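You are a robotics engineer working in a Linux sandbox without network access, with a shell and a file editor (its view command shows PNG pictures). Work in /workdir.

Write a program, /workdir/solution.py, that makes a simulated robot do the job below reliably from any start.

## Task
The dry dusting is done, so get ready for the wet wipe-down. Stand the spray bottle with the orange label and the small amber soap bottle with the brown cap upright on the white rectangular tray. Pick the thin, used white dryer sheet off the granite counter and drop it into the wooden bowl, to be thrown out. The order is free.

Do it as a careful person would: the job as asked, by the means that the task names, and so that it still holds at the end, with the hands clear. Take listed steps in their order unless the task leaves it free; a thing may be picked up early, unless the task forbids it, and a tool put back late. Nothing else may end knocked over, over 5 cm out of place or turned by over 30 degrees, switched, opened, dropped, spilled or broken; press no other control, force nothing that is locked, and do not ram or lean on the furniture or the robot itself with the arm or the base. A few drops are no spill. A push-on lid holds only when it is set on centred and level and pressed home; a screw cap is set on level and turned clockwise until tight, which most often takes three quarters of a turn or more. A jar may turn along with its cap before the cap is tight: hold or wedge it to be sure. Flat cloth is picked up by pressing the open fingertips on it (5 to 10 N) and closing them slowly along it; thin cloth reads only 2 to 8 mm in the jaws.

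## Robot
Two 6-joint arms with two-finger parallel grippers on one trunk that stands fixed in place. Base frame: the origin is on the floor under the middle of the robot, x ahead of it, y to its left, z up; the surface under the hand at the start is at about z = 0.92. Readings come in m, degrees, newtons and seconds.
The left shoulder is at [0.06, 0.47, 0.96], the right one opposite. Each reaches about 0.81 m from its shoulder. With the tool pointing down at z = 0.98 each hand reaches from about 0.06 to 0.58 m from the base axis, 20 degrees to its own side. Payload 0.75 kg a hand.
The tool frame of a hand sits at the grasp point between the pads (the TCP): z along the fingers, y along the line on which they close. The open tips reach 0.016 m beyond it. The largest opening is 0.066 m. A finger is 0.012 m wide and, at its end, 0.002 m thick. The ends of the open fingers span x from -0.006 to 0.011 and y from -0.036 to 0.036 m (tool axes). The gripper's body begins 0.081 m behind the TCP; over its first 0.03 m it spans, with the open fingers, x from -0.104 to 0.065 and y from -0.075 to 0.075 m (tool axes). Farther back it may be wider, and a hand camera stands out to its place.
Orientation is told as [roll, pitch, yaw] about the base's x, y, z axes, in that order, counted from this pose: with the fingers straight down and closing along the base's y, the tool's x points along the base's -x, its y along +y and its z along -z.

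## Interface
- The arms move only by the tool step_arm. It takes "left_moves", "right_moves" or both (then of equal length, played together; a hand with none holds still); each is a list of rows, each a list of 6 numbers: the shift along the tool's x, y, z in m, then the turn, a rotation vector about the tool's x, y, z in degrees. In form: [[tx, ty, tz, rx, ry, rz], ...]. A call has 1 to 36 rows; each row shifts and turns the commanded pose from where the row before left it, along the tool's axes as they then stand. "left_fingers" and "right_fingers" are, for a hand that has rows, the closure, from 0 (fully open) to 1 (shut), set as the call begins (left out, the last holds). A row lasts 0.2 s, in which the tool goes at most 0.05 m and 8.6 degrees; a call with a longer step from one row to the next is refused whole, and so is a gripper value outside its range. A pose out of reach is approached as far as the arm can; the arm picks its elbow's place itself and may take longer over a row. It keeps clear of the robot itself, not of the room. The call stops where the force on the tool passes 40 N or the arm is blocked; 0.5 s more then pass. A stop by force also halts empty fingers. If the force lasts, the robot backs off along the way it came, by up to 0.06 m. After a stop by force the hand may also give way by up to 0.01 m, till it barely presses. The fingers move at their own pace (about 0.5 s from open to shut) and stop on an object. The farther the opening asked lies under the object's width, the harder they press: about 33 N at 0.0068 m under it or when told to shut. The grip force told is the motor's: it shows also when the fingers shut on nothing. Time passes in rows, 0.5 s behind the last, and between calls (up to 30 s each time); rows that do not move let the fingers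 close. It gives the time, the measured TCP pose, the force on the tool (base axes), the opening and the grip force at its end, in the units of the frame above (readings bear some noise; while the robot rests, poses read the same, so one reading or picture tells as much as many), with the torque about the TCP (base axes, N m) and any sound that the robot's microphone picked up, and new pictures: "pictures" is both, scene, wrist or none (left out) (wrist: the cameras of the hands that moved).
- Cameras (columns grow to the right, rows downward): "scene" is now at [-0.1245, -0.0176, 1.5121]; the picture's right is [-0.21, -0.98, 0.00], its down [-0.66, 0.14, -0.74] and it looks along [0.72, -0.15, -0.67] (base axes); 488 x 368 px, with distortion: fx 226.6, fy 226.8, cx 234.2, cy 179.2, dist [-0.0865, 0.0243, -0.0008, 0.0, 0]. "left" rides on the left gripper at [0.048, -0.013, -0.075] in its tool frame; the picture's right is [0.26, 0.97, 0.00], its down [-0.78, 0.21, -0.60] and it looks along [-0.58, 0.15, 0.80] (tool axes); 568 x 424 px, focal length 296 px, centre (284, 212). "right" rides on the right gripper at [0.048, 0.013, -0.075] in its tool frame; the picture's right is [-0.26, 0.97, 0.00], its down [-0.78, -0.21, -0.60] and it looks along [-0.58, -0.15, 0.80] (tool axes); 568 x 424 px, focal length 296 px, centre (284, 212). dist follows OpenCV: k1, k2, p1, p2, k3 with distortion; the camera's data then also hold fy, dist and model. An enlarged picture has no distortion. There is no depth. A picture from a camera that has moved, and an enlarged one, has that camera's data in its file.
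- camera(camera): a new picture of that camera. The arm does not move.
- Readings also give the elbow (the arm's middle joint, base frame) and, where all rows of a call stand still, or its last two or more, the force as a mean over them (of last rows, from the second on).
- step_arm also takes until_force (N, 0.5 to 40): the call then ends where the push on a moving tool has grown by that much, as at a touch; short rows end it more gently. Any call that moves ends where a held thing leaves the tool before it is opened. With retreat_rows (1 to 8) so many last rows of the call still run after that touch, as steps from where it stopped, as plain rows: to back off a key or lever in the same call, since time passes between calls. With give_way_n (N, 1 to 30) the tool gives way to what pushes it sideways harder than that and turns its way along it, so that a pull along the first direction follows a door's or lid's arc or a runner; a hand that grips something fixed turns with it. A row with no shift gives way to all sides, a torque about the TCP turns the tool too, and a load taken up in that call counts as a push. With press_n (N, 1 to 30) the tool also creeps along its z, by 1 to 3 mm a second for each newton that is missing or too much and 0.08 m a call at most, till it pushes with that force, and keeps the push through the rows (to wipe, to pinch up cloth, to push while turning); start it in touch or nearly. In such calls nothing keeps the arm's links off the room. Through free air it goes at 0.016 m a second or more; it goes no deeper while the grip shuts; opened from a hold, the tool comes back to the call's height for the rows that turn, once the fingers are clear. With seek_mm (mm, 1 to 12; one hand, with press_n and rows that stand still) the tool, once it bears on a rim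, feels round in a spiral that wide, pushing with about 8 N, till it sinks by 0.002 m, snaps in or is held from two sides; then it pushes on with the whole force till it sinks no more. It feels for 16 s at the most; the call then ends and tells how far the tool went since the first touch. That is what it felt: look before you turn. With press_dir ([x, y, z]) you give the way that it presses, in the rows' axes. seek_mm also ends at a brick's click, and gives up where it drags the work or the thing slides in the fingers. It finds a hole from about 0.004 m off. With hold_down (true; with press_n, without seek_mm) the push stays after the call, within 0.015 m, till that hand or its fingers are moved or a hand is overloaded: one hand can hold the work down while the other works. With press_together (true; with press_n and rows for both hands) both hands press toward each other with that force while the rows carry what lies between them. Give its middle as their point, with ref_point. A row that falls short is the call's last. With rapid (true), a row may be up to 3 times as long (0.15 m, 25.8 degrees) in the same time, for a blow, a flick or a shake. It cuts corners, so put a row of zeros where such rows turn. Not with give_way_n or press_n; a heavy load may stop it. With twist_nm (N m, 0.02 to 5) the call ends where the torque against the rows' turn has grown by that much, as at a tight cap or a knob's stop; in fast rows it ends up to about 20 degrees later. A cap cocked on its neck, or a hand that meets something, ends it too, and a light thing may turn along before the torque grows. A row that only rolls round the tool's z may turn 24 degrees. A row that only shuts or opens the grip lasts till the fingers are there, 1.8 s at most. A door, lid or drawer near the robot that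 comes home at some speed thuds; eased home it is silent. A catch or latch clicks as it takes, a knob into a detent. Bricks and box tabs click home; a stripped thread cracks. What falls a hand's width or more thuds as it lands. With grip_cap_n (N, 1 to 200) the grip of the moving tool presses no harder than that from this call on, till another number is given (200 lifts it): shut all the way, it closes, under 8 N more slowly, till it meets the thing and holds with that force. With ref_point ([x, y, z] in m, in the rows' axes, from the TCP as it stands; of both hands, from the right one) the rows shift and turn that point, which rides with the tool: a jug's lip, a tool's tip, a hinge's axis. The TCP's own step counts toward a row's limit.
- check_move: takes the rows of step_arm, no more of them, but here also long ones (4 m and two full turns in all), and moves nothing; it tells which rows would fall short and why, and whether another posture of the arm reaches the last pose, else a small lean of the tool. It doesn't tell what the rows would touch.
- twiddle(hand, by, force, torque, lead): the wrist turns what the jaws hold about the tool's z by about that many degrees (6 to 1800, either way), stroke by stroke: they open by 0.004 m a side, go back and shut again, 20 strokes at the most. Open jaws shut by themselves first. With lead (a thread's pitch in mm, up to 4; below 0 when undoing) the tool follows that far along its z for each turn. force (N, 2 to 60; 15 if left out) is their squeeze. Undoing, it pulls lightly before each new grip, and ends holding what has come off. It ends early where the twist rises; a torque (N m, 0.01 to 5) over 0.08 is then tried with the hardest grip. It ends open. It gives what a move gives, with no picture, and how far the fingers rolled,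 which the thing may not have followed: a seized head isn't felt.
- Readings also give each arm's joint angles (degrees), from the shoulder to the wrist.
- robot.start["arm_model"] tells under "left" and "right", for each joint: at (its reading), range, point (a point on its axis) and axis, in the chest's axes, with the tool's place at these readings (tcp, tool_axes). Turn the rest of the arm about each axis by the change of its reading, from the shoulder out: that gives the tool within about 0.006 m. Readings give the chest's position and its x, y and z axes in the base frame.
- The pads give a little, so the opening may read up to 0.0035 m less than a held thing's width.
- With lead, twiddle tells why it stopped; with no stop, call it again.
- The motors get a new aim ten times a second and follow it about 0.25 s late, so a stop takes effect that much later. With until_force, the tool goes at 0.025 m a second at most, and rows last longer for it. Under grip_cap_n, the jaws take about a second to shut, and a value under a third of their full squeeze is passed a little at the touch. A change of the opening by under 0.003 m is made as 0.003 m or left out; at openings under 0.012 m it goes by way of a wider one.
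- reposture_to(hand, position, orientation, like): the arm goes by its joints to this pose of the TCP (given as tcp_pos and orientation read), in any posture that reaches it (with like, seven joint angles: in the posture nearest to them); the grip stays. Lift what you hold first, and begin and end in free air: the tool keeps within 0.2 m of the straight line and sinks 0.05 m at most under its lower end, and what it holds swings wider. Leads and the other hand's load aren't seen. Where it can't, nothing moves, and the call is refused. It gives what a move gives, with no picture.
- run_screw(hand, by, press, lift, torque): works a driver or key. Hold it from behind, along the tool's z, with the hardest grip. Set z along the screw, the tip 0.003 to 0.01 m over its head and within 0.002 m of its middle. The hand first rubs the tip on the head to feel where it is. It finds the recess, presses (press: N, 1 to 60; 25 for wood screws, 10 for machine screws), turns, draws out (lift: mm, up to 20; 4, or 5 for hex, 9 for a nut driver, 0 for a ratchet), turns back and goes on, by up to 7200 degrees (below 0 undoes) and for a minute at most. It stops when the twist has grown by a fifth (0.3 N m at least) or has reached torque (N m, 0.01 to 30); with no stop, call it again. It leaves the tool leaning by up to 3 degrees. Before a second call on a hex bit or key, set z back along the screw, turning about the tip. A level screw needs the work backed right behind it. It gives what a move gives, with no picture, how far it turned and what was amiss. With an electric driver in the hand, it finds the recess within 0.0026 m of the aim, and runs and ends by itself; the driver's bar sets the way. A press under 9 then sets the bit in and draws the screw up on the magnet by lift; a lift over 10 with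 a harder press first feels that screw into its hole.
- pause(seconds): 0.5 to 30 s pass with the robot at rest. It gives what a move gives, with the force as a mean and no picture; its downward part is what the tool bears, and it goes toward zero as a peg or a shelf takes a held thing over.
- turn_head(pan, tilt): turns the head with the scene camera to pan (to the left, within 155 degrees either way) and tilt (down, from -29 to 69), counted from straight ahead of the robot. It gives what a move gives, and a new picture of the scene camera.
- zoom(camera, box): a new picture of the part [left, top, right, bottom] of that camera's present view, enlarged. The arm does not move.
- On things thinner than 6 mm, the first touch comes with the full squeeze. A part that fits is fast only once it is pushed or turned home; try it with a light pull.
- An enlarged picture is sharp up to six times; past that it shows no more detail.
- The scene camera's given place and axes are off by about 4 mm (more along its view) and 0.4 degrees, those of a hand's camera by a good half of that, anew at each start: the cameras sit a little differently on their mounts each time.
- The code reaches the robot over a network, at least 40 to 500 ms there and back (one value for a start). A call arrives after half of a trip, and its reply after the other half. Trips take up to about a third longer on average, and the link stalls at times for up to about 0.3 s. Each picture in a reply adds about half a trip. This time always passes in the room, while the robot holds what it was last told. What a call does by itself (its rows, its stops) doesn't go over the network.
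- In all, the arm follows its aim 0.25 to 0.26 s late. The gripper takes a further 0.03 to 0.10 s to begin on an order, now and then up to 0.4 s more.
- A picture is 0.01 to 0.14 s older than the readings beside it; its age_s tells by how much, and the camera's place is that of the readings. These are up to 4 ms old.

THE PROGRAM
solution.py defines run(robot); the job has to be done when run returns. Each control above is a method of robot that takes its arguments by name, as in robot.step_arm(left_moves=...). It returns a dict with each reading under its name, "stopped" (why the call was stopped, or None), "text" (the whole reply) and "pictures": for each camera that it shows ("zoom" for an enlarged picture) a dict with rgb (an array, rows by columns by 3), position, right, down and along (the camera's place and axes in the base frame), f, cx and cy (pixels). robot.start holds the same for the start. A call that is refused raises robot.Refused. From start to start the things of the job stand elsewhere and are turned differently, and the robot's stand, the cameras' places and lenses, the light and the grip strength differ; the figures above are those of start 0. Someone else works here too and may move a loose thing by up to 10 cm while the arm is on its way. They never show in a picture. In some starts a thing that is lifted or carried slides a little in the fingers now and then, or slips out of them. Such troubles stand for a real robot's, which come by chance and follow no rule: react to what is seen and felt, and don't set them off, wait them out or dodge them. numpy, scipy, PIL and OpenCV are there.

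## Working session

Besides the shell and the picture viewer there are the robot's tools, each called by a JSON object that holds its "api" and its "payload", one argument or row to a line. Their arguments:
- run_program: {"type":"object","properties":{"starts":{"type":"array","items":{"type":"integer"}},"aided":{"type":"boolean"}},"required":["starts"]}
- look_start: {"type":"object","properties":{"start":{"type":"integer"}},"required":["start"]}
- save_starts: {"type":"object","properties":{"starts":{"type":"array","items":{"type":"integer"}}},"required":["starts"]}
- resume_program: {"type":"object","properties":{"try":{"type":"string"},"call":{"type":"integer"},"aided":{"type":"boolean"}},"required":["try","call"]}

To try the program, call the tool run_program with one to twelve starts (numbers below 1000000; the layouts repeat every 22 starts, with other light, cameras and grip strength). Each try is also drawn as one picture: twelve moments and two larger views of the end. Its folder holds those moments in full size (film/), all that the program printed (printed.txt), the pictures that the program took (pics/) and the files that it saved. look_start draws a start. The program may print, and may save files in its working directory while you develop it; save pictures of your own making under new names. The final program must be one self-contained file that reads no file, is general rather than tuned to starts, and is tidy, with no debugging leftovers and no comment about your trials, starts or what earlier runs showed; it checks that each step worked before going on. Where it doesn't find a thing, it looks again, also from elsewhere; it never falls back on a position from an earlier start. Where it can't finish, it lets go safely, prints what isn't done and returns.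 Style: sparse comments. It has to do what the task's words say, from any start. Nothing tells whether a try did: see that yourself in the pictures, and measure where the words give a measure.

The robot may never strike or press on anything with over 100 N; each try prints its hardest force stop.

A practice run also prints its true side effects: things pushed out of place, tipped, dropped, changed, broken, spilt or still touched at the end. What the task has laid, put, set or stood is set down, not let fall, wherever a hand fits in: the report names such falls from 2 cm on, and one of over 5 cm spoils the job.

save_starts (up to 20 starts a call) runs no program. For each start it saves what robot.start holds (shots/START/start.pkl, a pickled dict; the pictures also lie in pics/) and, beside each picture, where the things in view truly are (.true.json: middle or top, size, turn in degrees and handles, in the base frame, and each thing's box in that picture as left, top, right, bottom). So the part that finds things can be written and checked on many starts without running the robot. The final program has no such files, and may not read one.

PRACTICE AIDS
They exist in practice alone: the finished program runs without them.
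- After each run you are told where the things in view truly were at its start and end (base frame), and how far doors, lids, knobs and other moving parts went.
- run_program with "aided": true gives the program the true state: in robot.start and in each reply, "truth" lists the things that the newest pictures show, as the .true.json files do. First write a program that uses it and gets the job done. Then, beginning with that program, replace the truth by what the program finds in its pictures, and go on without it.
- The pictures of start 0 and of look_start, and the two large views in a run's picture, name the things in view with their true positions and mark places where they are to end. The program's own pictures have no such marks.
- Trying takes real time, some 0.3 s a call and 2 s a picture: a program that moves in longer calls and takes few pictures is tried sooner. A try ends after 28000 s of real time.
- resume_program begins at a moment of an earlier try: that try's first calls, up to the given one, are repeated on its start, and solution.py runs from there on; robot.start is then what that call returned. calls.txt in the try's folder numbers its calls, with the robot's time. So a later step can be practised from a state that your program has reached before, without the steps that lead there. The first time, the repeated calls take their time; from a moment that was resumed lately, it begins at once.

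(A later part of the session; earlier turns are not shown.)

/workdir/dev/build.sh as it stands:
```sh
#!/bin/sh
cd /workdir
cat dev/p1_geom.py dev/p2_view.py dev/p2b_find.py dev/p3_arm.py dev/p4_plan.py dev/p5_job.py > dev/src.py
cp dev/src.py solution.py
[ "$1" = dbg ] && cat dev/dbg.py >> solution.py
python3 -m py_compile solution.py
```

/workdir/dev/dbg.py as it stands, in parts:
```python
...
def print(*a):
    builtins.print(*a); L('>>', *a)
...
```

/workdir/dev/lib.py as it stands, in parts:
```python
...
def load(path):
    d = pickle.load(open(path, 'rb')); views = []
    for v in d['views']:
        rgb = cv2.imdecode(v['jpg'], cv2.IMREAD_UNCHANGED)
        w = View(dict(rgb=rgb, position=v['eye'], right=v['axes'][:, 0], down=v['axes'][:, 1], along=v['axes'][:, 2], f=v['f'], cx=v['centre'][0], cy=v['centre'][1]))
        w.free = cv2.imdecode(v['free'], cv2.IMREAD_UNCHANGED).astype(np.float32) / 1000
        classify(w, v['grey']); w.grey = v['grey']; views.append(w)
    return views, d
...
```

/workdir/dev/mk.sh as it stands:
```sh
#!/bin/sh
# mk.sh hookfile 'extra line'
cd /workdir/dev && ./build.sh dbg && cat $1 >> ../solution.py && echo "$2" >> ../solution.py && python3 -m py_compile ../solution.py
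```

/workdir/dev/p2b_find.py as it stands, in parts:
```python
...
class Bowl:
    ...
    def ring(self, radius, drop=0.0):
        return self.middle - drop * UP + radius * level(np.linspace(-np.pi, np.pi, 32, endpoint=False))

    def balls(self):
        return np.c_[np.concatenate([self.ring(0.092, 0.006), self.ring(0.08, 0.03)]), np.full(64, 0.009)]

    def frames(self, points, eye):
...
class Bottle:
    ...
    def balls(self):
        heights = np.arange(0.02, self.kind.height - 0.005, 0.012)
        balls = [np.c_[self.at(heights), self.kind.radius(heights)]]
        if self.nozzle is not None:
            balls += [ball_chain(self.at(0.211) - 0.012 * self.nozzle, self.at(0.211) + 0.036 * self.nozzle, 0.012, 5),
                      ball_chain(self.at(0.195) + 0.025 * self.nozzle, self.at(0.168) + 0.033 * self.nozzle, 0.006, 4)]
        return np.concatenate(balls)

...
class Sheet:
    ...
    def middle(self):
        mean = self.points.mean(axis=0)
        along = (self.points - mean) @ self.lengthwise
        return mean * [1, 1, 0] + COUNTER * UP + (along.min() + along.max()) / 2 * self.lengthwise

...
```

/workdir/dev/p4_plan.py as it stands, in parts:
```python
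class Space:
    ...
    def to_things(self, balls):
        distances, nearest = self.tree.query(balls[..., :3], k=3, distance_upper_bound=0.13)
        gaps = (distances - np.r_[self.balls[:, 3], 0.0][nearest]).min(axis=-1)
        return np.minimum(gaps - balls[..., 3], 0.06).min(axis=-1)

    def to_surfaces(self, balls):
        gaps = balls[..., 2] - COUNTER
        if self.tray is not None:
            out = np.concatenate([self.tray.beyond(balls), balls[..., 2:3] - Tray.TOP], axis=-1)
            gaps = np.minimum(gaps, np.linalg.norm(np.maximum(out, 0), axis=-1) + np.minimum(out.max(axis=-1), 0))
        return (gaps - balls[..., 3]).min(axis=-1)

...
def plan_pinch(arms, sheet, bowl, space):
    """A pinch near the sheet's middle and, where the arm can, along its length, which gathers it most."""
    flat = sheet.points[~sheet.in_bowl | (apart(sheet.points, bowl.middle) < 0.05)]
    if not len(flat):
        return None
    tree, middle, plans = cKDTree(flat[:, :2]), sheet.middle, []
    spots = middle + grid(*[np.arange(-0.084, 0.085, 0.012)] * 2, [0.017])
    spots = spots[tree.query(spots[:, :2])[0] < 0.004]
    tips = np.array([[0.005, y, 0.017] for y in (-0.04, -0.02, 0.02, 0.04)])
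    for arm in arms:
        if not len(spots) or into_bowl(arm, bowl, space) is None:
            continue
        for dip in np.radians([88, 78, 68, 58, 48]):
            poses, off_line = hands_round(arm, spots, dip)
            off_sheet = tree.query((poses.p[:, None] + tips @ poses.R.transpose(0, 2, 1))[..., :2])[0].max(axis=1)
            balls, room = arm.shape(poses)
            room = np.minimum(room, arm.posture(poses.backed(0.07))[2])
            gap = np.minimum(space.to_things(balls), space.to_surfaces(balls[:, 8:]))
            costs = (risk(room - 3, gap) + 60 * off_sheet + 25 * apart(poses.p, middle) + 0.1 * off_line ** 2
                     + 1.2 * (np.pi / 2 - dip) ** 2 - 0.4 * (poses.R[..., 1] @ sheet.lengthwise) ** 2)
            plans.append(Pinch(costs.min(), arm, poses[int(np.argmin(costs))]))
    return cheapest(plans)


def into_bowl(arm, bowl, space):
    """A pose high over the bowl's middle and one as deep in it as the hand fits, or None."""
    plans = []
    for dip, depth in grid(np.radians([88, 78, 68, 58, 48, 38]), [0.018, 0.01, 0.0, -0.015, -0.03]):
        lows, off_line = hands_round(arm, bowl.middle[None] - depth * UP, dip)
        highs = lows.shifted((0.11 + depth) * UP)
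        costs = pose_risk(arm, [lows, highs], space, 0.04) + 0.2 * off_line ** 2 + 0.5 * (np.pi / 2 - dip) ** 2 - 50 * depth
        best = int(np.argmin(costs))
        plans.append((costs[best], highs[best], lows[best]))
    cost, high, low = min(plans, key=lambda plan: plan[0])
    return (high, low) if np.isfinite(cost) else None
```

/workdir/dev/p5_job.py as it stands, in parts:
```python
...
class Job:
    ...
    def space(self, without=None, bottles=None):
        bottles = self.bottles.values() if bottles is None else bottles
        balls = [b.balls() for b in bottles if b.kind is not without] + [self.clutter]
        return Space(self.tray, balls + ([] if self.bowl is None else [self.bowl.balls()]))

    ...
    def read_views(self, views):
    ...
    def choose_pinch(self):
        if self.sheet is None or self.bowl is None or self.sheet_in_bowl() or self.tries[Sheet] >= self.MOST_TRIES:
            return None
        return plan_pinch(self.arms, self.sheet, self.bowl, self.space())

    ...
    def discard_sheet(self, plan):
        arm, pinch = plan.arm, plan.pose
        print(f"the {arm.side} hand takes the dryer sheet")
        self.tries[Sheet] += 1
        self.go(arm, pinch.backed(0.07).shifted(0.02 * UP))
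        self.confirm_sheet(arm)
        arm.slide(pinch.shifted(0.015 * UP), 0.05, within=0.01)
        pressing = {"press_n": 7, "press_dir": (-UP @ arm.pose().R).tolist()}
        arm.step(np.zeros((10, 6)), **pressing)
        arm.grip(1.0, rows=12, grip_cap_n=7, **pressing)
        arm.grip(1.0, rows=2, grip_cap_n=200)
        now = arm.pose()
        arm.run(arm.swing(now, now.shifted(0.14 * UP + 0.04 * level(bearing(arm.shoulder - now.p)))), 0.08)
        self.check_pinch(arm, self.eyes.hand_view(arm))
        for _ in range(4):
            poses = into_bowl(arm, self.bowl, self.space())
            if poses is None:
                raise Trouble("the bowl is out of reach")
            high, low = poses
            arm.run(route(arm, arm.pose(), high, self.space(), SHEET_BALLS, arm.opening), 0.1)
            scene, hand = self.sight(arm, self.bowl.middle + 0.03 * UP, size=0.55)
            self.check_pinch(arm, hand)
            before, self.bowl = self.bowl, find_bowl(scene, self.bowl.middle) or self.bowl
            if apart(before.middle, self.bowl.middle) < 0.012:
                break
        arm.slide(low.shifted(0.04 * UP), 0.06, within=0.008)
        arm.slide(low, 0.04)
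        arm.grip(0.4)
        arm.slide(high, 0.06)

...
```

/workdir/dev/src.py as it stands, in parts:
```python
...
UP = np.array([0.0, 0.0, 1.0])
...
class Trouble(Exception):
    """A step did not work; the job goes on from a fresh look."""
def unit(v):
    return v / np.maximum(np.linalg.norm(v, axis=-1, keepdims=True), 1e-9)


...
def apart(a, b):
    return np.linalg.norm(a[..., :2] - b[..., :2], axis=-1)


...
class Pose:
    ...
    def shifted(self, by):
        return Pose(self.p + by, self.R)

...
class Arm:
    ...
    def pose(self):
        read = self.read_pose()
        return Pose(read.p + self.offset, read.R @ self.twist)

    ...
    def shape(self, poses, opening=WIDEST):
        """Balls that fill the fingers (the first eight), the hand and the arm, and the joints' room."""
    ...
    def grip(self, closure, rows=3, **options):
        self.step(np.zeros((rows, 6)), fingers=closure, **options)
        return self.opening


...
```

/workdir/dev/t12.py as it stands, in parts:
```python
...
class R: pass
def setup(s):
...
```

```bash
cd /workdir; cat dev/sheetdrop.py; echo ------; cat dev/dbg.py; echo -----; cat dev/t12.py; echo ----; cat dev/lib.py; cat dev/sum.py; cat dev/show.py; ls runs; ls runs/011*
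```

```text
# ---- practice: let the sheet fall once on its way
_route = route
_dropped = []
def route(arm, start, goal, space, load=None, opening=WIDEST, tries=900):
    path = _route(arm, start, goal, space, load, opening, tries)
    if load is SHEET_BALLS and not _dropped:
        _dropped.append(1)
        dice = np.random.default_rng(int(arm.link.robot.start['pictures']['scene']['rgb'].sum()))
        left = np.linalg.norm(path.p - path.p[-1], axis=1); want = dice.uniform(0.06, 0.15); L('drop at', want)
        arm.run(path[:max(2, int(np.argmax(left < want)))], 0.1)
        arm.grip(0.3, rows=6); arm.grip(1.0, rows=4)
        return _route(arm, arm.pose(), goal, space, load, opening)
    return path
Job.choose_transfer = lambda self: None
Job.undone = lambda self: [] if self.sheet_in_bowl() else ['sheet']
------


# ---- development logging
import builtins, pickle, time as _time
np.set_printoptions(precision=4, suppress=True, linewidth=200)
_log = open('log.txt', 'w')
_state = {'n': 0, 'pic': 0, 't': 0}
def L(*a):
    builtins.print(f"[{_state['n']} {_state['t']:.0f}s]", *a, file=_log, flush=True)
def print(*a):
    builtins.print(*a); L('>>', *a)
_call = Link.call
def _c(self, control, **k):
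    r = _call(self, control, **k); _state['n'] += 1; _state['t'] = self.last['time_s']
    if control in ('step_arm', 'pause'):
        s = 'left' if 'left_moves' in k else 'right'
        extra = [l for l in r['text'].split('\n') if not l.startswith(('left_', 'right_', 'time_s', 'chest', 'head', 'truth', 'left joints', 'right joints'))]
        L('  step', s, len(k.get(s + '_moves', [])), {a: b for a, b in k.items() if not a.endswith(('_moves', '_dir'))}, r[s + '_tcp_pos'], 'F', r[s + '_wrist_force'], 'w', r[s + '_grip_width'], r[s + '_grasp_force'], r['stopped'] or '', extra or '')
    return r
Link.call = _c
def _b(b): return None if b is None else f"{b.kind.name} foot {b.foot} axis {b.axis.round(2)} noz {None if b.nozzle is None else b.nozzle.round(2)} s {b.score:.2f}"
def _wrap(cls, name, after):
    f = getattr(cls, name)
    def g(self, *a, **k):
        r = f(self, *a, **k); after(self, r, *a, **k); return r
    setattr(cls, name, g)
def _dump(tag, views, **more):
    pickle.dump({'views': [dict(jpg=cv2.imencode('.png', v.rgb)[1], eye=v.eye, axes=v.axes, f=v.f, centre=v.centre, grey=getattr(v, 'grey', None), free=cv2.imencode('.png', np.uint16(v.free * 1000))[1]) for v in views], **more}, open(f"v{_state['n']:03d}_{tag}.pkl", 'wb'))
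_cl = classify
def classify(view, grey):
    view.grey = grey; _cl(view, grey)
_wrap(Eyes, 'survey', lambda s, r: _dump('survey', r))
_wrap(Job, 'sight', lambda s, r, arm, *a, **k: _dump('sight', r, p=arm.pose().p, R=arm.pose().R))
_wrap(Eyes, 'hand_view', lambda s, r, arm, *a: L('  hand', arm.side, 'off', (arm.offset * 1000).round(1), 'twist', np.degrees(rotvec(arm.twist)).round(1), 'true', arm.pose().p))
def _sh(h): return h and (h.middle, len(h.points) * 9e-6, round(float(h.in_bowl.mean()), 2))
_wrap(Job, 'look', lambda s, r, **k: L('LOOK', k, 'tray', s.tray, 'bowl', s.bowl, 'sheet', _sh(s.sheet), 'clutter', len(s.clutter), ''.join('\n     ' + _b(b) for b in s.bottles.values())))
_wrap(Job, 'choose_transfer', lambda s, r: L('PLAN', r and (r.arm.side, r.bottle.kind.name, round(float(r.cost), 2), 'z', r.grasp.R[:, 2].round(2), 'to', r.placed.foot, r.release.R[:, 2].round(2))))
_wrap(Job, 'choose_pinch', lambda s, r: L('PINCH', r and (r.arm.side, round(float(r.cost), 2), r.pose.p, 'z', r.pose.R[:, 2].round(2), 'y', r.pose.R[:, 1].round(2))))
_wrap(Job, 'confirm', lambda s, r, *a: L('confirm', _b(r)))
_wrap(Job, 'take', lambda s, r, *a: L('took', _b(s.held)))
_wrap(Job, 'check_hold', lambda s, r, *a: L('hold', _b(s.held), 'world', r.foot, r.axis.round(3)))
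_wrap(Job, 'tray_has_changed', lambda s, r: L('tray changed', r, s.tray))
_fs = find_sheet
def find_sheet(*a):
    r = _fs(*a); L('  find_sheet', _sh(r)); return r
_fb = find_bowl
def find_bowl(*a):
    r = _fb(*a); L('  find_bowl', r); return r
_cu = Eyes.close_up
def _close(self, point, size=0.42):
    r = _cu(self, point, size)
    if size > 0.6: _dump('tray', [r])
    return r
Eyes.close_up = _close
_wrap(Job, 'views_from_elsewhere', lambda s, r: (_dump('else', r), L('ELSEWHERE', len(r))))
-----
# offline planning check on the true layouts, optionally with one thing moved
import json, time
from lib import *
from multiprocessing import Pool
class R: pass
def setup(s):
    r=R(); r.start=pickle.load(open(f'/workdir/shots/{s}/start.pkl','rb')); J=Job(r); T={}
    for c in ('scene','left','right'):
        for t in json.load(open(f'/workdir/shots/{s}/pics/000_{c}.true.json'))['things']:
            if 'centre' in t: T.setdefault(t['name'],np.array(t['centre']))
    J.tray=Tray(np.r_[T['decor riser'][:2],Tray.TOP],0.); J.bowl=Bowl(np.r_[T['wooden bowl'][:2],Bowl.RIM])
    J.bottles={SPRAY:Bottle(SPRAY,np.r_[T['surface spray bottle'][:2],COUNTER],UP,np.array([1.,0,0])),SOAP:Bottle(SOAP,np.r_[T['soap bottle'][:2],COUNTER],UP)}
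    c=grid(np.arange(-.13,.13,.02),np.arange(-.11,.11,.02),np.arange(0,.25,.02))+J.tray.middle+[.251,.507,-.03]; J.clutter=np.c_[c,np.full(len(c),.014)]
    pts=grid(np.arange(-.045,.045,.003),np.arange(-.1,.1,.003),[0])+T['used dryer sheet']; J.sheet=Sheet(pts,np.zeros(len(pts),bool))
    return J
def sim(J,o):
    t=time.time()
    for k in range(4):
        if all(J.is_placed(q) for q in (SPRAY,SOAP)): break
        p=J.choose_transfer()
        if p is None: o+=' NONE'; break
        a=p.arm; kind=p.bottle.kind
        try:
            r1=route(a,a.rest,vantage(p.grasp,p.bottle),J.space()); r2=route(a,p.lifted,p.release.shifted(.03*UP),J.space(kind),p.bottle.moved(p.grasp,TOOL).balls(),.04)
            J.bottles[kind]=p.placed; r3=route(a,p.release.backed(.1),a.rest,J.space())
            o+=f' | {kind.name[:4]} {a.side[0]} c{p.cost:.1f} dip{np.degrees(np.arcsin(-p.release.R[2,2])):.0f} h{np.degrees(bearing(p.grasp.R[:,2])):.0f}>{np.degrees(bearing(p.release.R[:,2])):.0f} {(p.placed.foot-J.tray.middle)[:2].round(3)} up{r2.p[:,2].max()-r2.p[0,2]:.2f}'
        except Trouble as e: o+=f' TROUBLE {e}'; J.bottles[kind]=p.placed
    q=J.choose_pinch()
    if q is None: o+=' | NONE sheet'
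    else:
        hi,lo=into_bowl(q.arm,J.bowl,J.space())
        o+=f' | {q.arm.side[0]} dip{np.degrees(np.arcsin(-q.pose.R[2,2])):.0f} al{abs(q.pose.R[1,1]):.1f} {(q.pose.p-J.sheet.middle)[:2].round(3)} bowl dip{np.degrees(np.arcsin(-lo.R[2,2])):.0f} z{lo.p[2]:.3f}'
    return o+f' {time.time()-t:.1f}s'
def one(s): return sim(setup(s),f'{s}:')
if __name__=='__main__':
    for o in Pool().map(one,range(22)): print(o)
    J=setup(0)
    for arm in J.arms:
        for ahead, inward, heading, dip in ((0.24, 0.2, 0.7, 80), (0.32, 0.02, 1.4, 72)):
            print(arm.posture(Pose(arm.shoulder + [ahead, -inward * arm.outward, 0.26], tool_axes(-heading * arm.outward, np.radians(dip))))[2])
----
import sys, pickle, glob
sys.path.insert(0, '/workdir/dev')
from src import *
import src
np.set_printoptions(precision=4, suppress=True, linewidth=200)
def load(path):
    d = pickle.load(open(path, 'rb')); views = []
    for v in d['views']:
        rgb = cv2.imdecode(v['jpg'], cv2.IMREAD_UNCHANGED)
        w = View(dict(rgb=rgb, position=v['eye'], right=v['axes'][:, 0], down=v['axes'][:, 1], along=v['axes'][:, 2], f=v['f'], cx=v['centre'][0], cy=v['centre'][1]))
        w.free = cv2.imdecode(v['free'], cv2.IMREAD_UNCHANGED).astype(np.float32) / 1000
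        classify(w, v['grey']); w.grey = v['grey']; views.append(w)
    return views, d
def save(name, images, cols=2, size=(568, 424)):
    ims = []
    for im in images:
        if im.ndim == 2: im = np.dstack([np.uint8(np.clip(im, 0, 1) * 255)] * 3)
        k = min(size[0] / im.shape[1], size[1] / im.shape[0])
        im = cv2.resize(im, None, fx=k, fy=k, interpolation=cv2.INTER_AREA)
        c = np.zeros((size[1], size[0], 3), np.uint8); c[:im.shape[0], :im.shape[1]] = im[:size[1], :size[0]]; ims.append(c)
    while len(ims) % cols: ims.append(np.zeros_like(ims[0]))
    out = np.vstack([np.hstack(ims[i:i + cols]) for i in range(0, len(ims), cols)])
    cv2.imwrite(f'/workdir/pics/{name}.png', out[..., ::-1])
def shade(v):
    im = v.rgb.copy(); m = np.uint8(v.free < 8)
    cs, _ = cv2.findContours(m, cv2.RETR_LIST, cv2.CHAIN_APPROX_NONE); cv2.drawContours(im, cs, -1, (0, 255, 255), 1); return im
# compact digest of run logs: sum.py glob
import sys, glob, re, numpy as np
for f in sorted(f for g in sys.argv[1:] for f in glob.glob(f'/workdir/runs/{g}/log.txt')):
    out = []; last = None
    for l in open(f):
        n = l[1:l.find(' ')]
        if '] took' in l or '] hold' in l:
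            v = [np.array(x.split(), float) for x in re.findall(r'\[([-0-9. e]+)\]', l[l.find(']') + 1:])]
            h = -v[0] @ v[1]; a = np.degrees(np.arcsin(-v[1][2])); s = re.search(r' s ([0-9.]+)', l).group(1)
            if 'took' in l: out.append(f"\n   {l.split()[3]}@{n} h{h*1000:.0f} a{a:.0f}")
            else: out.append(f"> h{h*1000:.0f} a{a:.0f} s{s} z{(v[-2][2]-0.959)*1000:.0f} t{np.degrees(np.hypot(*v[-1][:2])):.0f}")
        elif '>>' in l and 'hand takes' not in l and 'done: both' not in l: out.append(f'\n   !{n} ' + l.split('>>')[1].strip())
        elif 'ELSEWHERE' in l: out.append(f'\n   elsewhere@{n}')
        elif 'tray changed True' in l: out.append(f'TRAYCHANGED@{n}')
        elif 'step' in l and re.search(r"[a-z]{4,} [a-z]{2,}", l[l.find(' w '):]): out.append(f'\n   ~{n} ' + l[l.find(' w '):].strip()[:150])
        elif "'grip_cap_n': 200" in l: out.append(f"\n   pinch@{n} " + l[l.find(' w '):].strip())
        elif 'LOOK' in l: last = l
    print(f[14:-8], ' '.join(out), '| end', re.search(r'sheet (.*) clutter', last).group(1)[-14:])
import sys; from lib import *
# show.py out run n1 n2 ...
out, run = sys.argv[1:3]; ims = []
for n in sys.argv[3:]:
    views, d = load(glob.glob(f'/workdir/runs/{run}/v{int(n):03d}_*.pkl')[0]); ims += [shade(v) for v in views]
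save(out, ims, cols=2 if len(ims) <= 4 else 3 if len(ims) % 3 == 0 and len(views) == 3 else 4, size=(568, 424) if len(ims) <= 4 else (426, 318))
003_start0
004_start1
004_start10
004_start18
004_start5
005_start0
006_start0
007_start23
007_start24
007_start25
007_start26
007_start27
007_start28
008_start29
008_start30
008_start31
008_start32
008_start33
008_start34
008_start35
008_start36
009_start37
009_start38
009_start39
010_start40
010_start41
010_start42
010_start43
011_start44
011_start45
011_start47
011_start48
runs/011_start44:
calls.txt
film
film.png
log.txt
pics
printed.txt
solution.py
v011_survey.pkl
v014_sight.pkl
v026_sight.pkl
v036_survey.pkl
v039_sight.pkl
v050_sight.pkl
v065_survey.pkl

runs/011_start45:
calls.txt
film
film.png
log.txt
pics
printed.txt
solution.py
v011_survey.pkl
v025_else.pkl
v028_sight.pkl
v040_sight.pkl
v050_survey.pkl
v064_else.pkl
v067_sight.pkl
v076_sight.pkl
v091_survey.pkl
v105_else.pkl
v108_sight.pkl
v117_sight.pkl
v132_survey.pkl
v146_else.pkl
v149_sight.pkl
v158_sight.pkl
v172_survey.pkl
v186_else.pkl
v189_sight.pkl
v198_sight.pkl
v212_survey.pkl
v226_else.pkl
v234_survey.pkl
v248_else.pkl

runs/011_start47:
calls.txt
film
film.png
log.txt
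pics
printed.txt
solution.py
v011_survey.pkl
v014_sight.pkl
v026_sight.pkl
v036_survey.pkl
v039_sight.pkl
v048_sight.pkl
v062_survey.pkl

runs/011_start48:
calls.txt
film
film.png
log.txt
pics
printed.txt
solution.py
v011_survey.pkl
v014_sight.pkl
v026_sight.pkl
v036_survey.pkl
v039_sight.pkl
v048_sight.pkl
v062_survey.pkl
```

```bash
cd /workdir; grep -E 'LOOK|PINCH|>>|grip_cap_n.: 200|drop at' runs/011_start45/log.txt | cut -c1-330; echo; grep -E 'LOOK|PINCH|>>|grip_cap_n.: 200|drop at' runs/011_start47/log.txt | cut -c1-330; cd dev; export OMP_NUM_THREADS=1; python3 show.py a 011_start45 50 67
```

```text
[25 38s] LOOK {'thorough': False} tray Tray(middle=array([ 0.4213, -0.1005,  0.959 ]), yaw=np.float64(0.0), score=0.9233745881470825) bowl Bowl(middle=array([0.367, 0.464, 0.972]), score=1.0) sheet (array([0.3749, 0.1954, 0.92  ]), 0.017604, 0.0) clutter 2922 
[25 38s] PINCH ('left', -0.28, array([0.3749, 0.1954, 0.937 ]), 'z', array([ 0.03, -0.01, -1.  ]), 'y', array([0.19, 0.98, 0.  ]))
[25 38s] >> the left hand takes the dryer sheet
[32 63s]   step left 2 {'grip_cap_n': 200, 'left_fingers': 1.0} [0.3803, 0.1977, 0.9375] F [-2.0, 2.7, 9.1] w 0.0021 22.2  
[34 66s] drop at 0.10252875813754606
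[40 77s] >> the dryer sheet is not in the fingers
[64 113s] LOOK {'thorough': False} tray Tray(middle=array([ 0.421 , -0.1005,  0.959 ]), yaw=np.float64(0.0), score=0.9124374813367633) bowl Bowl(middle=array([0.366, 0.465, 0.972]), score=0.824999988079071) sheet (array([0.3795, 0.3818, 0.92  ]), 0.015417, 0.38) clutter 2713 
[64 113s] PINCH ('left', 1.25, array([0.3795, 0.3818, 0.937 ]), 'z', array([ 0.03,  0.  , -1.  ]), 'y', array([-0.08,  1.  ,  0.  ]))
[64 113s] >> the left hand takes the dryer sheet
[71 136s]   step left 2 {'grip_cap_n': 200, 'left_fingers': 1.0} [0.3847, 0.3868, 0.9424] F [-2.6, 2.7, 13.6] w 0.0244 21.7  
[105 190s] LOOK {'thorough': False} tray Tray(middle=array([ 0.4213, -0.0997,  0.959 ]), yaw=np.float64(0.0), score=0.9208255764227553) bowl Bowl(middle=array([0.373, 0.539, 0.972]), score=0.824999988079071) sheet (array([0.3355, 0.4692, 0.92  ]), 0.00918, 0.25) clutter 2682 
[105 190s] PINCH ('left', 1.18, array([0.3235, 0.4692, 0.937 ]), 'z', array([ 0.03, -0.02, -1.  ]), 'y', array([0.64, 0.76, 0.  ]))
[105 190s] >> the left hand takes the dryer sheet
[112 212s]   step left 2 {'grip_cap_n': 200, 'left_fingers': 1.0} [0.327, 0.4725, 0.9422] F [8.6, 2.6, 13.1] w 0.0244 21.9  
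[146 269s] LOOK {'thorough': False} tray Tray(middle=array([ 0.4213, -0.0997,  0.959 ]), yaw=np.float64(0.0), score=0.9181669424012756) bowl Bowl(middle=array([0.363, 0.615, 0.972]), score=0.800000011920929) sheet (array([0.4053, 0.5446, 0.92  ]), 0.0064800000000000005, 0.31) clutter 2580 
[146 269s] PINCH ('left', 1.5, array([0.4053, 0.5446, 0.937 ]), 'z', array([ 0.03,  0.01, -1.  ]), 'y', array([-0.38,  0.93,  0.  ]))
[146 269s] >> the left hand takes the dryer sheet
[153 292s]   step left 2 {'grip_cap_n': 200, 'left_fingers': 1.0} [0.4068, 0.5466, 0.9419] F [-1.7, 0.4, 11.8] w 0.0276 21.8  
[186 348s] LOOK {'thorough': False} tray Tray(middle=array([ 0.421 , -0.1005,  0.959 ]), yaw=np.float64(0.0), score=0.9272874577985738) bowl Bowl(middle=array([0.335, 0.683, 0.972]), score=0.8249656558036804) sheet (array([0.3603, 0.6218, 0.92  ]), 0.006282, 0.36) clutter 2863 
[186 348s] PINCH ('left', 1.93, array([0.3363, 0.5978, 0.937 ]), 'z', array([ 0.03, -0.01, -1.  ]), 'y', array([0.26, 0.97, 0.  ]))
[186 348s] >> the left hand takes the dryer sheet
[193 370s]   step left 2 {'grip_cap_n': 200, 'left_fingers': 1.0} [0.3366, 0.5988, 0.9415] F [-4.0, -0.9, 9.1] w 0.0281 22.0  
[226 428s] LOOK {'thorough': False} tray Tray(middle=array([ 0.4213, -0.0997,  0.959 ]), yaw=np.float64(0.0), score=0.9153136992116292) bowl Bowl(middle=array([0.283, 0.738, 0.972]), score=0.7834556698799133) sheet (array([0.3631, 0.7029, 0.92  ]), 0.002943, 0.48) clutter 2855 
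[226 428s] PINCH None
[248 461s] LOOK {'thorough': True} tray Tray(middle=array([ 0.4213, -0.1005,  0.959 ]), yaw=np.float64(0.006), score=0.9229294888679183) bowl Bowl(middle=array([0.283, 0.739, 0.972]), score=0.7732371794871795) sheet (array([0.3636, 0.7023, 0.92  ]), 0.002718, 0.48) clutter 2704 
[248 461s] PINCH None
[248 461s] >> not done: sheet

[11 8s] LOOK {'thorough': False} tray Tray(middle=array([ 0.42  , -0.0465,  0.959 ]), yaw=np.float64(-0.002), score=0.9509348768867892) bowl Bowl(middle=array([0.304, 0.477, 0.972]), score=1.0) sheet (array([0.3744, 0.2475, 0.92  ]), 0.012879, 0.0) clutter 4054 
[11 8s] PINCH ('left', -0.15, array([0.3744, 0.2475, 0.937 ]), 'z', array([ 0.2 ,  0.05, -0.98]), 'y', array([-0.25,  0.97,  0.  ]))
[11 8s] >> the left hand takes the dryer sheet
[18 31s]   step left 2 {'grip_cap_n': 200, 'left_fingers': 1.0} [0.3857, 0.2407, 0.9418] F [4.3, -2.0, 12.8] w 0.0018 28.0  
[20 34s] drop at 0.08586474518801343
[26 42s] >> the dryer sheet is not in the fingers
[36 47s] LOOK {'thorough': False} tray Tray(middle=array([ 0.4203, -0.0465,  0.959 ]), yaw=np.float64(0.006), score=0.9194044902791093) bowl Bowl(middle=array([0.304, 0.477, 0.972]), score=0.800000011920929) sheet (array([0.369 , 0.4027, 0.92  ]), 0.012852, 0.42) clutter 4153 
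[36 47s] PINCH ('left', 1.47, array([0.393 , 0.3787, 0.937 ]), 'z', array([ 0.02, -0.02, -1.  ]), 'y', array([0.71, 0.7 , 0.  ]))
[36 47s] >> the left hand takes the dryer sheet
[43 67s]   step left 2 {'grip_cap_n': 200, 'left_fingers': 1.0} [0.402, 0.3786, 0.9368] F [4.5, -2.5, 15.1] w 0.0018 9.6  
[62 88s] LOOK {'thorough': False} tray Tray(middle=array([ 0.42  , -0.0465,  0.959 ]), yaw=np.float64(0.004), score=0.9295706196260461) bowl Bowl(middle=array([0.303, 0.477, 0.972]), score=0.8275934457778931) sheet (array([0.2865, 0.4902, 0.92  ]), 0.0066690000000000004, 0.97) clutter 4303 
[62 88s] >> done: both bottles stand on the tray and the dryer sheet is in the bowl
```

View /workdir/pics/a.png

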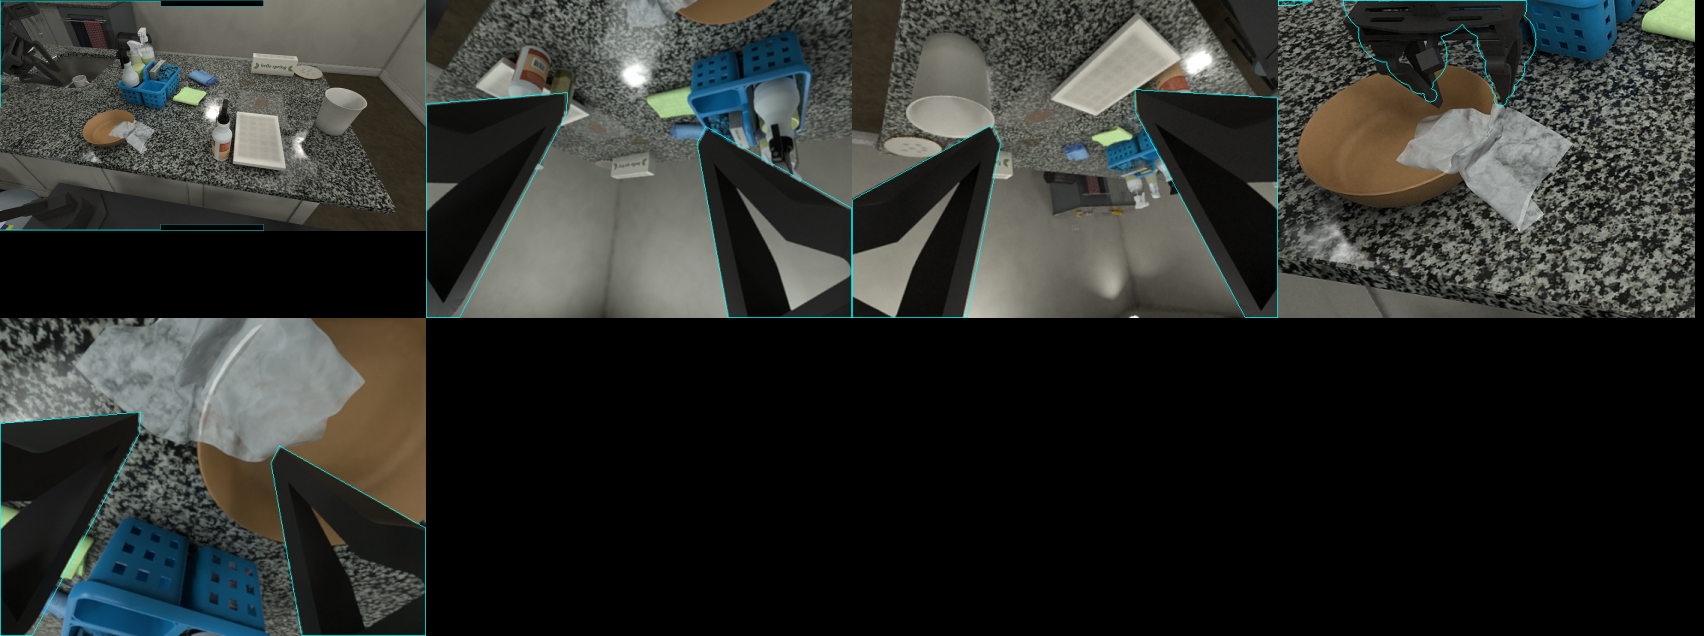

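```bash
cd /workdir/dev; python3 - <<'E'
import re
def sub(f,a,b):
    s=open(f).read(); assert s.count(a)==1,(f,a,s.count(a)); open(f,'w').write(s.replace(a,b))
sub('p2b_find.py','''        return np.c_[np.concatenate([self.ring(0.092, 0.006), self.ring(0.08, 0.03)]), np.full(64, 0.009)]
''','''        wall = np.concatenate([self.ring(0.092, 0.006), self.ring(0.08, 0.03), self.ring(0.067, 0.045)])
        return np.c_[wall, np.full(len(wall), 0.009)]
''')
sub('p4_plan.py','''            gap = np.minimum(space.to_things(balls), space.to_surfaces(balls[:, 8:]))
            costs = (risk''','''            closing = [space.to_things(arm.shape(poses, opening)[0][:, :8]) for opening in (0.045, 0.022, 0.0)]
            gap = np.minimum.reduce([space.to_things(balls), space.to_surfaces(balls[:, 8:]), *closing])
            costs = (risk''')
sub('p4_plan.py','''def into_bowl(arm, bowl, space):
    """A pose high over the bowl's middle and one as deep in it as the hand fits, or None."""
''','''def into_bowl(arm, bowl, space, overhang=np.zeros(3)):
    """A pose high over the bowl and one as deep in it as the hand fits, or None.
    A point beside the fingers (tool axes) comes over the bowl's middle."""
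''')
sub('p4_plan.py','''        highs = lows.shifted((0.11 + depth) * UP)
''','''        lows = lows.shifted(lows.R @ overhang * [-1, -1, 0])
        highs = lows.shifted((0.11 + depth) * UP)
''')
sub('p5_job.py','''        arm.grip(1.0, rows=2, grip_cap_n=200)
        now = arm.pose()
''','''        if arm.grip(1.0, rows=2, grip_cap_n=200) > 0.012:
            raise Trouble("the fingers hold something thicker than the dryer sheet")
        now, aside = arm.pose(), (self.sheet.middle - pinch.p) * [1, 1, 0]
        overhang = unit(aside) @ now.R * min(0.6 * np.linalg.norm(aside), 0.035)
''')
sub('p5_job.py','poses = into_bowl(arm, self.bowl, self.space())','poses = into_bowl(arm, self.bowl, self.space(), overhang)')
E
./build.sh; cat > t32.py <<'E'
from lib import *
from t12 import setup
import time
for run,ns in (('011_start45',(50,91,132)),('011_start47',(36,)),('011_start44',(36,)),('011_start48',(36,))):
    for n in ns:
        views,d=load(glob.glob(f'/workdir/runs/{run}/v{n:03d}_*.pkl')[0])
        J=setup(int(run.split('start')[1])%22); J.read_views(views); t=time.time()
        q=J.choose_pinch()
        print(run,n,'bowl',J.bowl.middle,'sheet',J.sheet.middle,round(J.sheet.in_bowl.mean(),2),q and (round(q.cost,2),q.pose.p,q.pose.R[:,2].round(2),q.pose.R[:,1].round(2),apart(q.pose.p,J.bowl.middle).round(3)),round(time.time()-t,1))
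        if q:
            aside=(J.sheet.middle-q.pose.p)*[1,1,0]; o=unit(aside)@q.pose.R*min(.6*np.linalg.norm(aside),.035)
            hi,lo=into_bowl(q.arm,J.bowl,J.space(),o); print('   ',o,lo.p-J.bowl.middle,lo.R[:,1].round(2))
E
export OMP_NUM_THREADS=1; python3 t32.py
```

```text
011_start45 50 bowl [0.366 0.465 0.972] sheet [0.3795 0.3818 0.92  ] 0.38 (np.float64(2.41), array([0.3915, 0.3338, 0.937 ]), array([ 0.01, -0.03, -1.  ]), array([0.95, 0.3 , 0.  ]), np.float64(0.134)) 0.5
    [ 0.0296  0.0019 -0.001 ] [ 0.0296 -0.0024 -0.018 ] [0.02 1.   0.  ]
011_start45 91 bowl [0.373 0.539 0.972] sheet [0.3355 0.4692 0.92  ] 0.25 (np.float64(2.65), array([0.3115, 0.4332, 0.937 ]), array([ 0.25,  0.47, -0.85]), array([-0.88,  0.47,  0.  ]), np.float64(0.122)) 0.4
    [-0.0219 -0.0024  0.0137] [-0.0224 -0.0025 -0.018 ] [-0.21  0.98  0.  ]
011_start45 132 bowl [0.363 0.615 0.972] sheet [0.4053 0.5446 0.92  ] 0.31 (np.float64(4.32), array([0.3573, 0.4846, 0.937 ]), array([ 0.16,  0.51, -0.85]), array([-0.96,  0.3 ,  0.  ]), np.float64(0.131)) 0.2
    [-0.0276 -0.0128  0.0173] [-0.031  -0.0006 -0.01  ] [-0.43  0.9   0.  ]
011_start47 36 bowl [0.304 0.477 0.972] sheet [0.369  0.4027 0.92  ] 0.42 (np.float64(1.74), array([0.393 , 0.3787, 0.937 ]), array([ 0.02, -0.02, -1.  ]), array([0.71, 0.7 , 0.  ]), np.float64(0.133)) 0.4
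    [ 0.0204 -0.0001 -0.0007] [ 0.0204  0.0007 -0.018 ] [-0.03  1.    0.  ]
011_start44 36 bowl [0.421 0.177 0.972] sheet [0.4292 0.0527 0.92  ] 0.15 (np.float64(1.97), array([0.4292, 0.0047, 0.937 ]), array([ 0.13, -0.16, -0.98]), array([0.78, 0.62, 0.  ]), np.float64(0.172)) 0.3
    [ 0.0221  0.0179 -0.0047] [ 0.0107 -0.0264 -0.018 ] [0.49 0.87 0.  ]
011_start48 36 bowl [0.415 0.48  0.972] sheet [0.392  0.3247 0.92  ] 0.0 (np.float64(0.45), array([0.38  , 0.3127, 0.937 ]), array([ 0.15,  0.14, -0.98]), array([-0.69,  0.72,  0.  ]), np.float64(0.171)) 0.5
    [-0.01    0.0002  0.0021] [-0.01   -0.0005 -0.018 ] [-0.03  1.    0.  ]
```

```bash
cd /workdir/dev; ./mk.sh sheetdrop.py ""; tail -3 ../solution.py
```

```text
Job.choose_transfer = lambda self: None
Job.undone = lambda self: [] if self.sheet_in_bowl() else ['sheet']
```

{"api": "run_program", "payload": {
  "starts": [45,49,50,52],
  "aided": true
}}

```text
start 45: the program ran to its end; ended at 194 s after 104 calls; force stops 0; side effects: none; picture: runs/012_start45/film.png
truly, at the start (base frame, m): surface spray bottle middle [0.34, 0.03, 1.011], turned 180.0 degrees; decor riser top [0.42, -0.1, 0.959], turned 0.0 degrees; soap bottle middle [0.418, 0.035, 0.99], turned -12.0 degrees; used dryer sheet middle [0.371, 0.196, 0.925], its own corners [[0.339, 0.082, 0.933], [0.43, 0.099, 0.92], [0.392, 0.277, 0.955], [0.411, 0.268, 0.932]], 62% lying open; wooden bowl middle [0.366, 0.463, 0.946], turned -112.0 degrees; surface spray head middle [0.346, 0.03, 1.039], turned 180.0 degrees; flip lid middle [0.418, 0.035, 1.067], turned to -0.0 degrees (shut 0.0, open 150.0); countertop bin middle [0.565, -0.405, 0.995], turned 0.0 degrees; window spray trigger middle [0.561, 0.465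, 1.137], turned to -0.0 degrees (shut 0.0, open 17.0); window spray head middle [0.59, 0.467, 1.061], turned 4.0 degrees; decor riser middle [0.42, -0.1, 0.94], turned 0.0 degrees; window spray bottle middle [0.598, 0.468, 1.032], turned 4.0 degrees
truly, at the end (base frame, m): surface spray bottle middle [0.34, 0.03, 1.011], turned 180.0 degrees; decor riser top [0.42, -0.1, 0.959], turned 0.0 degrees; soap bottle middle [0.418, 0.035, 0.99], turned -12.0 degrees; used dryer sheet middle [0.353, 0.458, 0.94], its own corners [[0.363, 0.394, 0.975], [0.428, 0.423, 0.945], [0.359, 0.515, 0.964], [0.368, 0.503, 0.947]], 36% lying open; wooden bowl middle [0.366, 0.463, 0.946], turned -112.0 degrees; window spray nozzle middle [0.546, 0.464, 1.166], turned to -0.0 degrees (shut -90.0, open 0.0); window spray trigger middle [0.561, 0.465, 1.137], turned to -0.0 degrees (shut 0.0, open 17.0); window spray head middle [0.59, 0.467, 1.061], turned 4.0 degrees; countertop bin middle [0.565, -0.405, 0.995], turned 0.0 degrees; degreaser spray nozzle middle [0.666, 0.425, 1.166], turned to -90.0 degrees (shut -90.0, open 0.0); window spray bottle middle [0.598, 0.468, 1.032], turned 4.0 degrees; degreaser spray trigger middle [0.669, 0.437, 1.139], turned to -0.0 degrees (shut 0.0, open 17.0); degreaser spray head middle [0.674, 0.458, 1.058], turned 76.0 degrees; surface spray head middle [0.346, 0.03, 1.039], turned 180.0 degrees; surface spray nozzle middle [0.381, 0.03, 1.131], turned to -0.0 degrees (shut -90.0, open 0.0)
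truly, parts that move: flip lid turns from 0 (shut) to 150 (open) degrees: -0 at the start, -0 to -0 on the way, -0 at the end; window spray trigger turns from 0 (shut) to 17 (open) degrees: -0 at the start, -0 to -0 on the way, -0 at the end; window spray nozzle turns from -90 (shut) to 0 (open) degrees: -0 at the start, -0 to -0 on the way, -0 at the end; degreaser spray trigger turns from 0 (shut) to 17 (open) degrees: -0 at the start, -0 to -0 on the way, -0 at the end; degreaser spray nozzle turns from -90 (shut) to 0 (open) degrees: -90 at the start, -90 to -90 on the way, -90 at the end; surface spray nozzle turns from -90 (shut) to 0 (open) degrees: -0 at the start, -0 to -0 on the way, -0 at the end; surface spray trigger turns from 0 (shut) to 17 (open) degrees: -0 at the start, -0 to -0 on the way, -0 at the end; refill spray trigger turns from 0 (shut) to 17 (open) degrees: -0 at the start, -0 to -0 on the way, -0 at the end
the left hand takes the dryer sheet
the dryer sheet is not in the fingers
the left hand takes the dryer sheet
done: both bottles stand on the tray and the dryer sheet is in the bowl

start 49: the program ran to its end; ended at 101 s after 64 calls; force stops 0; side effects: none; picture: runs/012_start49/film.png
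truly, at the start (base frame, m): surface spray bottle middle [0.39, 0.03, 1.011], turned 180.0 degrees; decor riser top [0.47, -0.1, 0.959], turned 0.0 degrees; soap bottle middle [0.579, 0.21, 0.99], turned 109.0 degrees; used dryer sheet middle [0.421, 0.196, 0.925], its own corners [[0.389, 0.082, 0.933], [0.48, 0.099, 0.92], [0.442, 0.277, 0.955], [0.461, 0.268, 0.932]], 62% lying open; wooden bowl middle [0.393, 0.432, 0.946], turned -18.0 degrees; surface spray head middle [0.396, 0.03, 1.039], turned 180.0 degrees; flip lid middle [0.579, 0.21, 1.067], turned to -0.0 degrees (shut 0.0, open 150.0); cap middle [0.579, 0.21, 1.055], turned 108.0 degrees; countertop bin middle [0.615, -0.405, 0.995], turned 0.0 degrees; decor riser middle [0.47, -0.1, 0.94], turned 0.0 degrees
truly, at the end (base frame, m): surface spray bottle middle [0.39, 0.03, 1.011], turned 180.0 degrees; decor riser top [0.47, -0.1, 0.959], turned 0.0 degrees; soap bottle middle [0.579, 0.21, 0.99], turned 109.0 degrees; used dryer sheet middle [0.376, 0.43, 0.941], its own corners [[0.439, 0.388, 0.926], [0.442, 0.442, 0.945], [0.376, 0.461, 0.955], [0.362, 0.459, 0.984]], 27% lying open; wooden bowl middle [0.393, 0.432, 0.946], turned -18.0 degrees; window spray trigger middle [0.611, 0.465, 1.137], turned to -0.0 degrees (shut 0.0, open 17.0); window spray head middle [0.64, 0.467, 1.061], turned 4.0 degrees
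truly, parts that move: flip lid turns from 0 (shut) to 150 (open) degrees: -0 at the start, -0 to -0 on the way, -0 at the end; window spray trigger turns from 0 (shut) to 17 (open) degrees: -0 at the start, -0 to -0 on the way, -0 at the end; window spray nozzle turns from -90 (shut) to 0 (open) degrees: -0 at the start, -0 to -0 on the way, -0 at the end; surface spray trigger turns from 0 (shut) to 17 (open) degrees: -0 at the start, -0 to -0 on the way, -0 at the end; surface spray nozzle turns from -90 (shut) to 0 (open) degrees: -0 at the start, -0 to -0 on the way, -0 at the end; degreaser spray trigger turns from 0 (shut) to 17 (open) degrees: -0 at the start, -0 to -0 on the way, -0 at the end; box flap turns from 0 (shut) to 170 (open) degrees: -0 at the start, -0 to -0 on the way, -0 at the end
the left hand takes the dryer sheet
the dryer sheet is not in the fingers
the left hand takes the dryer sheet
done: both bottles stand on the tray and the dryer sheet is in the bowl

start 50: the program ran to its end; ended at 127 s after 62 calls; force stops 0; side effects: none; picture: runs/012_start50/film.png
truly, at the start (base frame, m): surface spray bottle middle [0.44, -0.17, 1.011], turned 180.0 degrees; decor riser top [0.52, -0.3, 0.959], turned 0.0 degrees; soap bottle middle [0.648, -0.088, 0.99], turned 7.0 degrees; used dryer sheet middle [0.471, -0.004, 0.925], its own corners [[0.439, -0.118, 0.933], [0.53, -0.101, 0.92], [0.492, 0.077, 0.955], [0.511, 0.068, 0.932]], 62% lying open; wooden bowl middle [0.5, 0.298, 0.946], turned -179.0 degrees; surface spray head middle [0.446, -0.17, 1.039], turned 180.0 degrees; surface spray nozzle middle [0.481, -0.17, 1.131], turned to -0.0 degrees (shut -90.0, open 0.0); decor riser middle [0.52, -0.3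, 0.94], turned 0.0 degrees; flip lid middle [0.648, -0.088, 1.067], turned to -0.0 degrees (shut 0.0, open 150.0); cap middle [0.648, -0.088, 1.055], turned 7.0 degrees; window spray head middle [0.69, 0.267, 1.061], turned 4.0 degrees
truly, at the end (base frame, m): surface spray bottle middle [0.44, -0.17, 1.011], turned 180.0 degrees; decor riser top [0.52, -0.3, 0.959], turned 0.0 degrees; soap bottle middle [0.648, -0.088, 0.99], turned 7.0 degrees; used dryer sheet middle [0.488, 0.312, 0.943], its own corners [[0.518, 0.239, 0.944], [0.542, 0.266, 0.956], [0.492, 0.341, 0.979], [0.513, 0.346, 0.957]], 30% lying open; wooden bowl middle [0.5, 0.298, 0.946], turned -180.0 degrees; surface spray head middle [0.446, -0.17, 1.039], turned 180.0 degrees; surface spray nozzle middle [0.481, -0.17, 1.131], turned to -0.0 degrees (shut -90.0, open 0.0); surface spray trigger middle [0.468, -0.17, 1.103], turned to -0.0 degrees (shut 0.0, open 17.0); decor riser middle [0.52, -0.3, 0.94], turned 0.0 degrees; window spray nozzle middle [0.646, 0.264, 1.166], turned to -0.0 degrees (shut -90.0, open 0.0)
truly, parts that move: surface spray nozzle turns from -90 (shut) to 0 (open) degrees: -0 at the start, -0 to -0 on the way, -0 at the end; flip lid turns from 0 (shut) to 150 (open) degrees: -0 at the start, -0 to -0 on the way, -0 at the end; window spray nozzle turns from -90 (shut) to 0 (open) degrees: -0 at the start, -0 to -0 on the way, -0 at the end; surface spray trigger turns from 0 (shut) to 17 (open) degrees: -0 at the start, -0 to -0 on the way, -0 at the end; window spray trigger turns from 0 (shut) to 17 (open) degrees: -0 at the start, -0 to -0 on the way, -0 at the end; degreaser spray trigger turns from 0 (shut) to 17 (open) degrees: -0 at the start, -0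 to -0 on the way, -0 at the end; box flap turns from 0 (shut) to 170 (open) degrees: -0 at the start, -0 to -0 on the way, -0 at the end; refill spray trigger turns from 0 (shut) to 17 (open) degrees: -0 at the start, -0 to -0 on the way, -0 at the end
the left hand takes the dryer sheet
the dryer sheet is not in the fingers
the left hand takes the dryer sheet
done: both bottles stand on the tray and the dryer sheet is in the bowl

start 52: the program ran to its end; ended at 120 s after 62 calls; force stops 0; side effects: none; picture: runs/012_start52/film.png
truly, at the start (base frame, m): surface spray bottle middle [0.34, 0.03, 1.011], turned 180.0 degrees; decor riser top [0.42, -0.1, 0.959], turned 0.0 degrees; soap bottle middle [0.521, 0.055, 0.99], turned 149.0 degrees; used dryer sheet middle [0.371, 0.196, 0.925], its own corners [[0.339, 0.082, 0.933], [0.43, 0.099, 0.92], [0.392, 0.277, 0.955], [0.411, 0.268, 0.932]], 62% lying open; wooden bowl middle [0.372, 0.427, 0.946], turned 85.0 degrees; surface spray head middle [0.346, 0.03, 1.039], turned 180.0 degrees; flip lid middle [0.521, 0.055, 1.067], turned to -0.0 degrees (shut 0.0, open 150.0); cap middle [0.521, 0.055, 1.055], turned 149.0 degrees; countertop bin middle [0.565, -0.405, 0.995], turned 0.0 degrees; decor riser middle [0.42, -0.1, 0.94], turned 0.0 degrees; window spray bottle middle [0.598, 0.468, 1.032], turned 4.0 degrees
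truly, at the end (base frame, m): surface spray bottle middle [0.34, 0.03, 1.011], turned 180.0 degrees; decor riser top [0.42, -0.1, 0.959], turned 0.0 degrees; soap bottle middle [0.521, 0.055, 0.99], turned 149.0 degrees; used dryer sheet middle [0.352, 0.42, 0.951], its own corners [[0.387, 0.363, 0.944], [0.415, 0.4, 0.953], [0.347, 0.476, 0.969], [0.372, 0.462, 0.98]], 28% lying open; wooden bowl middle [0.372, 0.427, 0.946], turned 85.0 degrees; window spray nozzle middle [0.546, 0.464, 1.166], turned to -0.0 degrees (shut -90.0, open 0.0); window spray trigger middle [0.561, 0.465, 1.137], turned to -0.0 degrees (shut 0.0, open 17.0); window spray head middle [0.59, 0.467, 1.061], turned 4.0 degrees; countertop bin middle [0.565, -0.405, 0.995], turned 0.0 degrees; window spray bottle middle [0.598, 0.468, 1.032], turned 4.0 degrees; degreaser spray trigger middle [0.669, 0.437, 1.139], turned to -0.0 degrees (shut 0.0, open 17.0); degreaser spray head middle [0.674, 0.458, 1.058], turned 76.0 degrees; surface spray head middle [0.346, 0.03, 1.039], turned 180.0 degrees
truly, parts that move: flip lid turns from 0 (shut) to 150 (open) degrees: -0 at the start, -0 to -0 on the way, -0 at the end; window spray trigger turns from 0 (shut) to 17 (open) degrees: -0 at the start, -0 to -0 on the way, -0 at the end; degreaser spray trigger turns from 0 (shut) to 17 (open) degrees: -0 at the start, -0 to -0 on the way, -0 at the end; window spray nozzle turns from -90 (shut) to 0 (open) degrees: -0 at the start, -0 to -0 on the way, -0 at the end; degreaser spray nozzle turns from -90 (shut) to 0 (open) degrees: -90 at the start, -90 to -90 on the way, -90 at the end; box flap turns from 0 (shut) to 170 (open) degrees: -0 at the start, -0 to -0 on the way, -0 at the end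; refill spray trigger turns from 0 (shut) to 17 (open) degrees: -0 at the start, -0 to -0 on the way, -0 at the end
the left hand takes the dryer sheet
the dryer sheet is not in the fingers
the left hand takes the dryer sheet
done: both bottles stand on the tray and the dryer sheet is in the bowl
```

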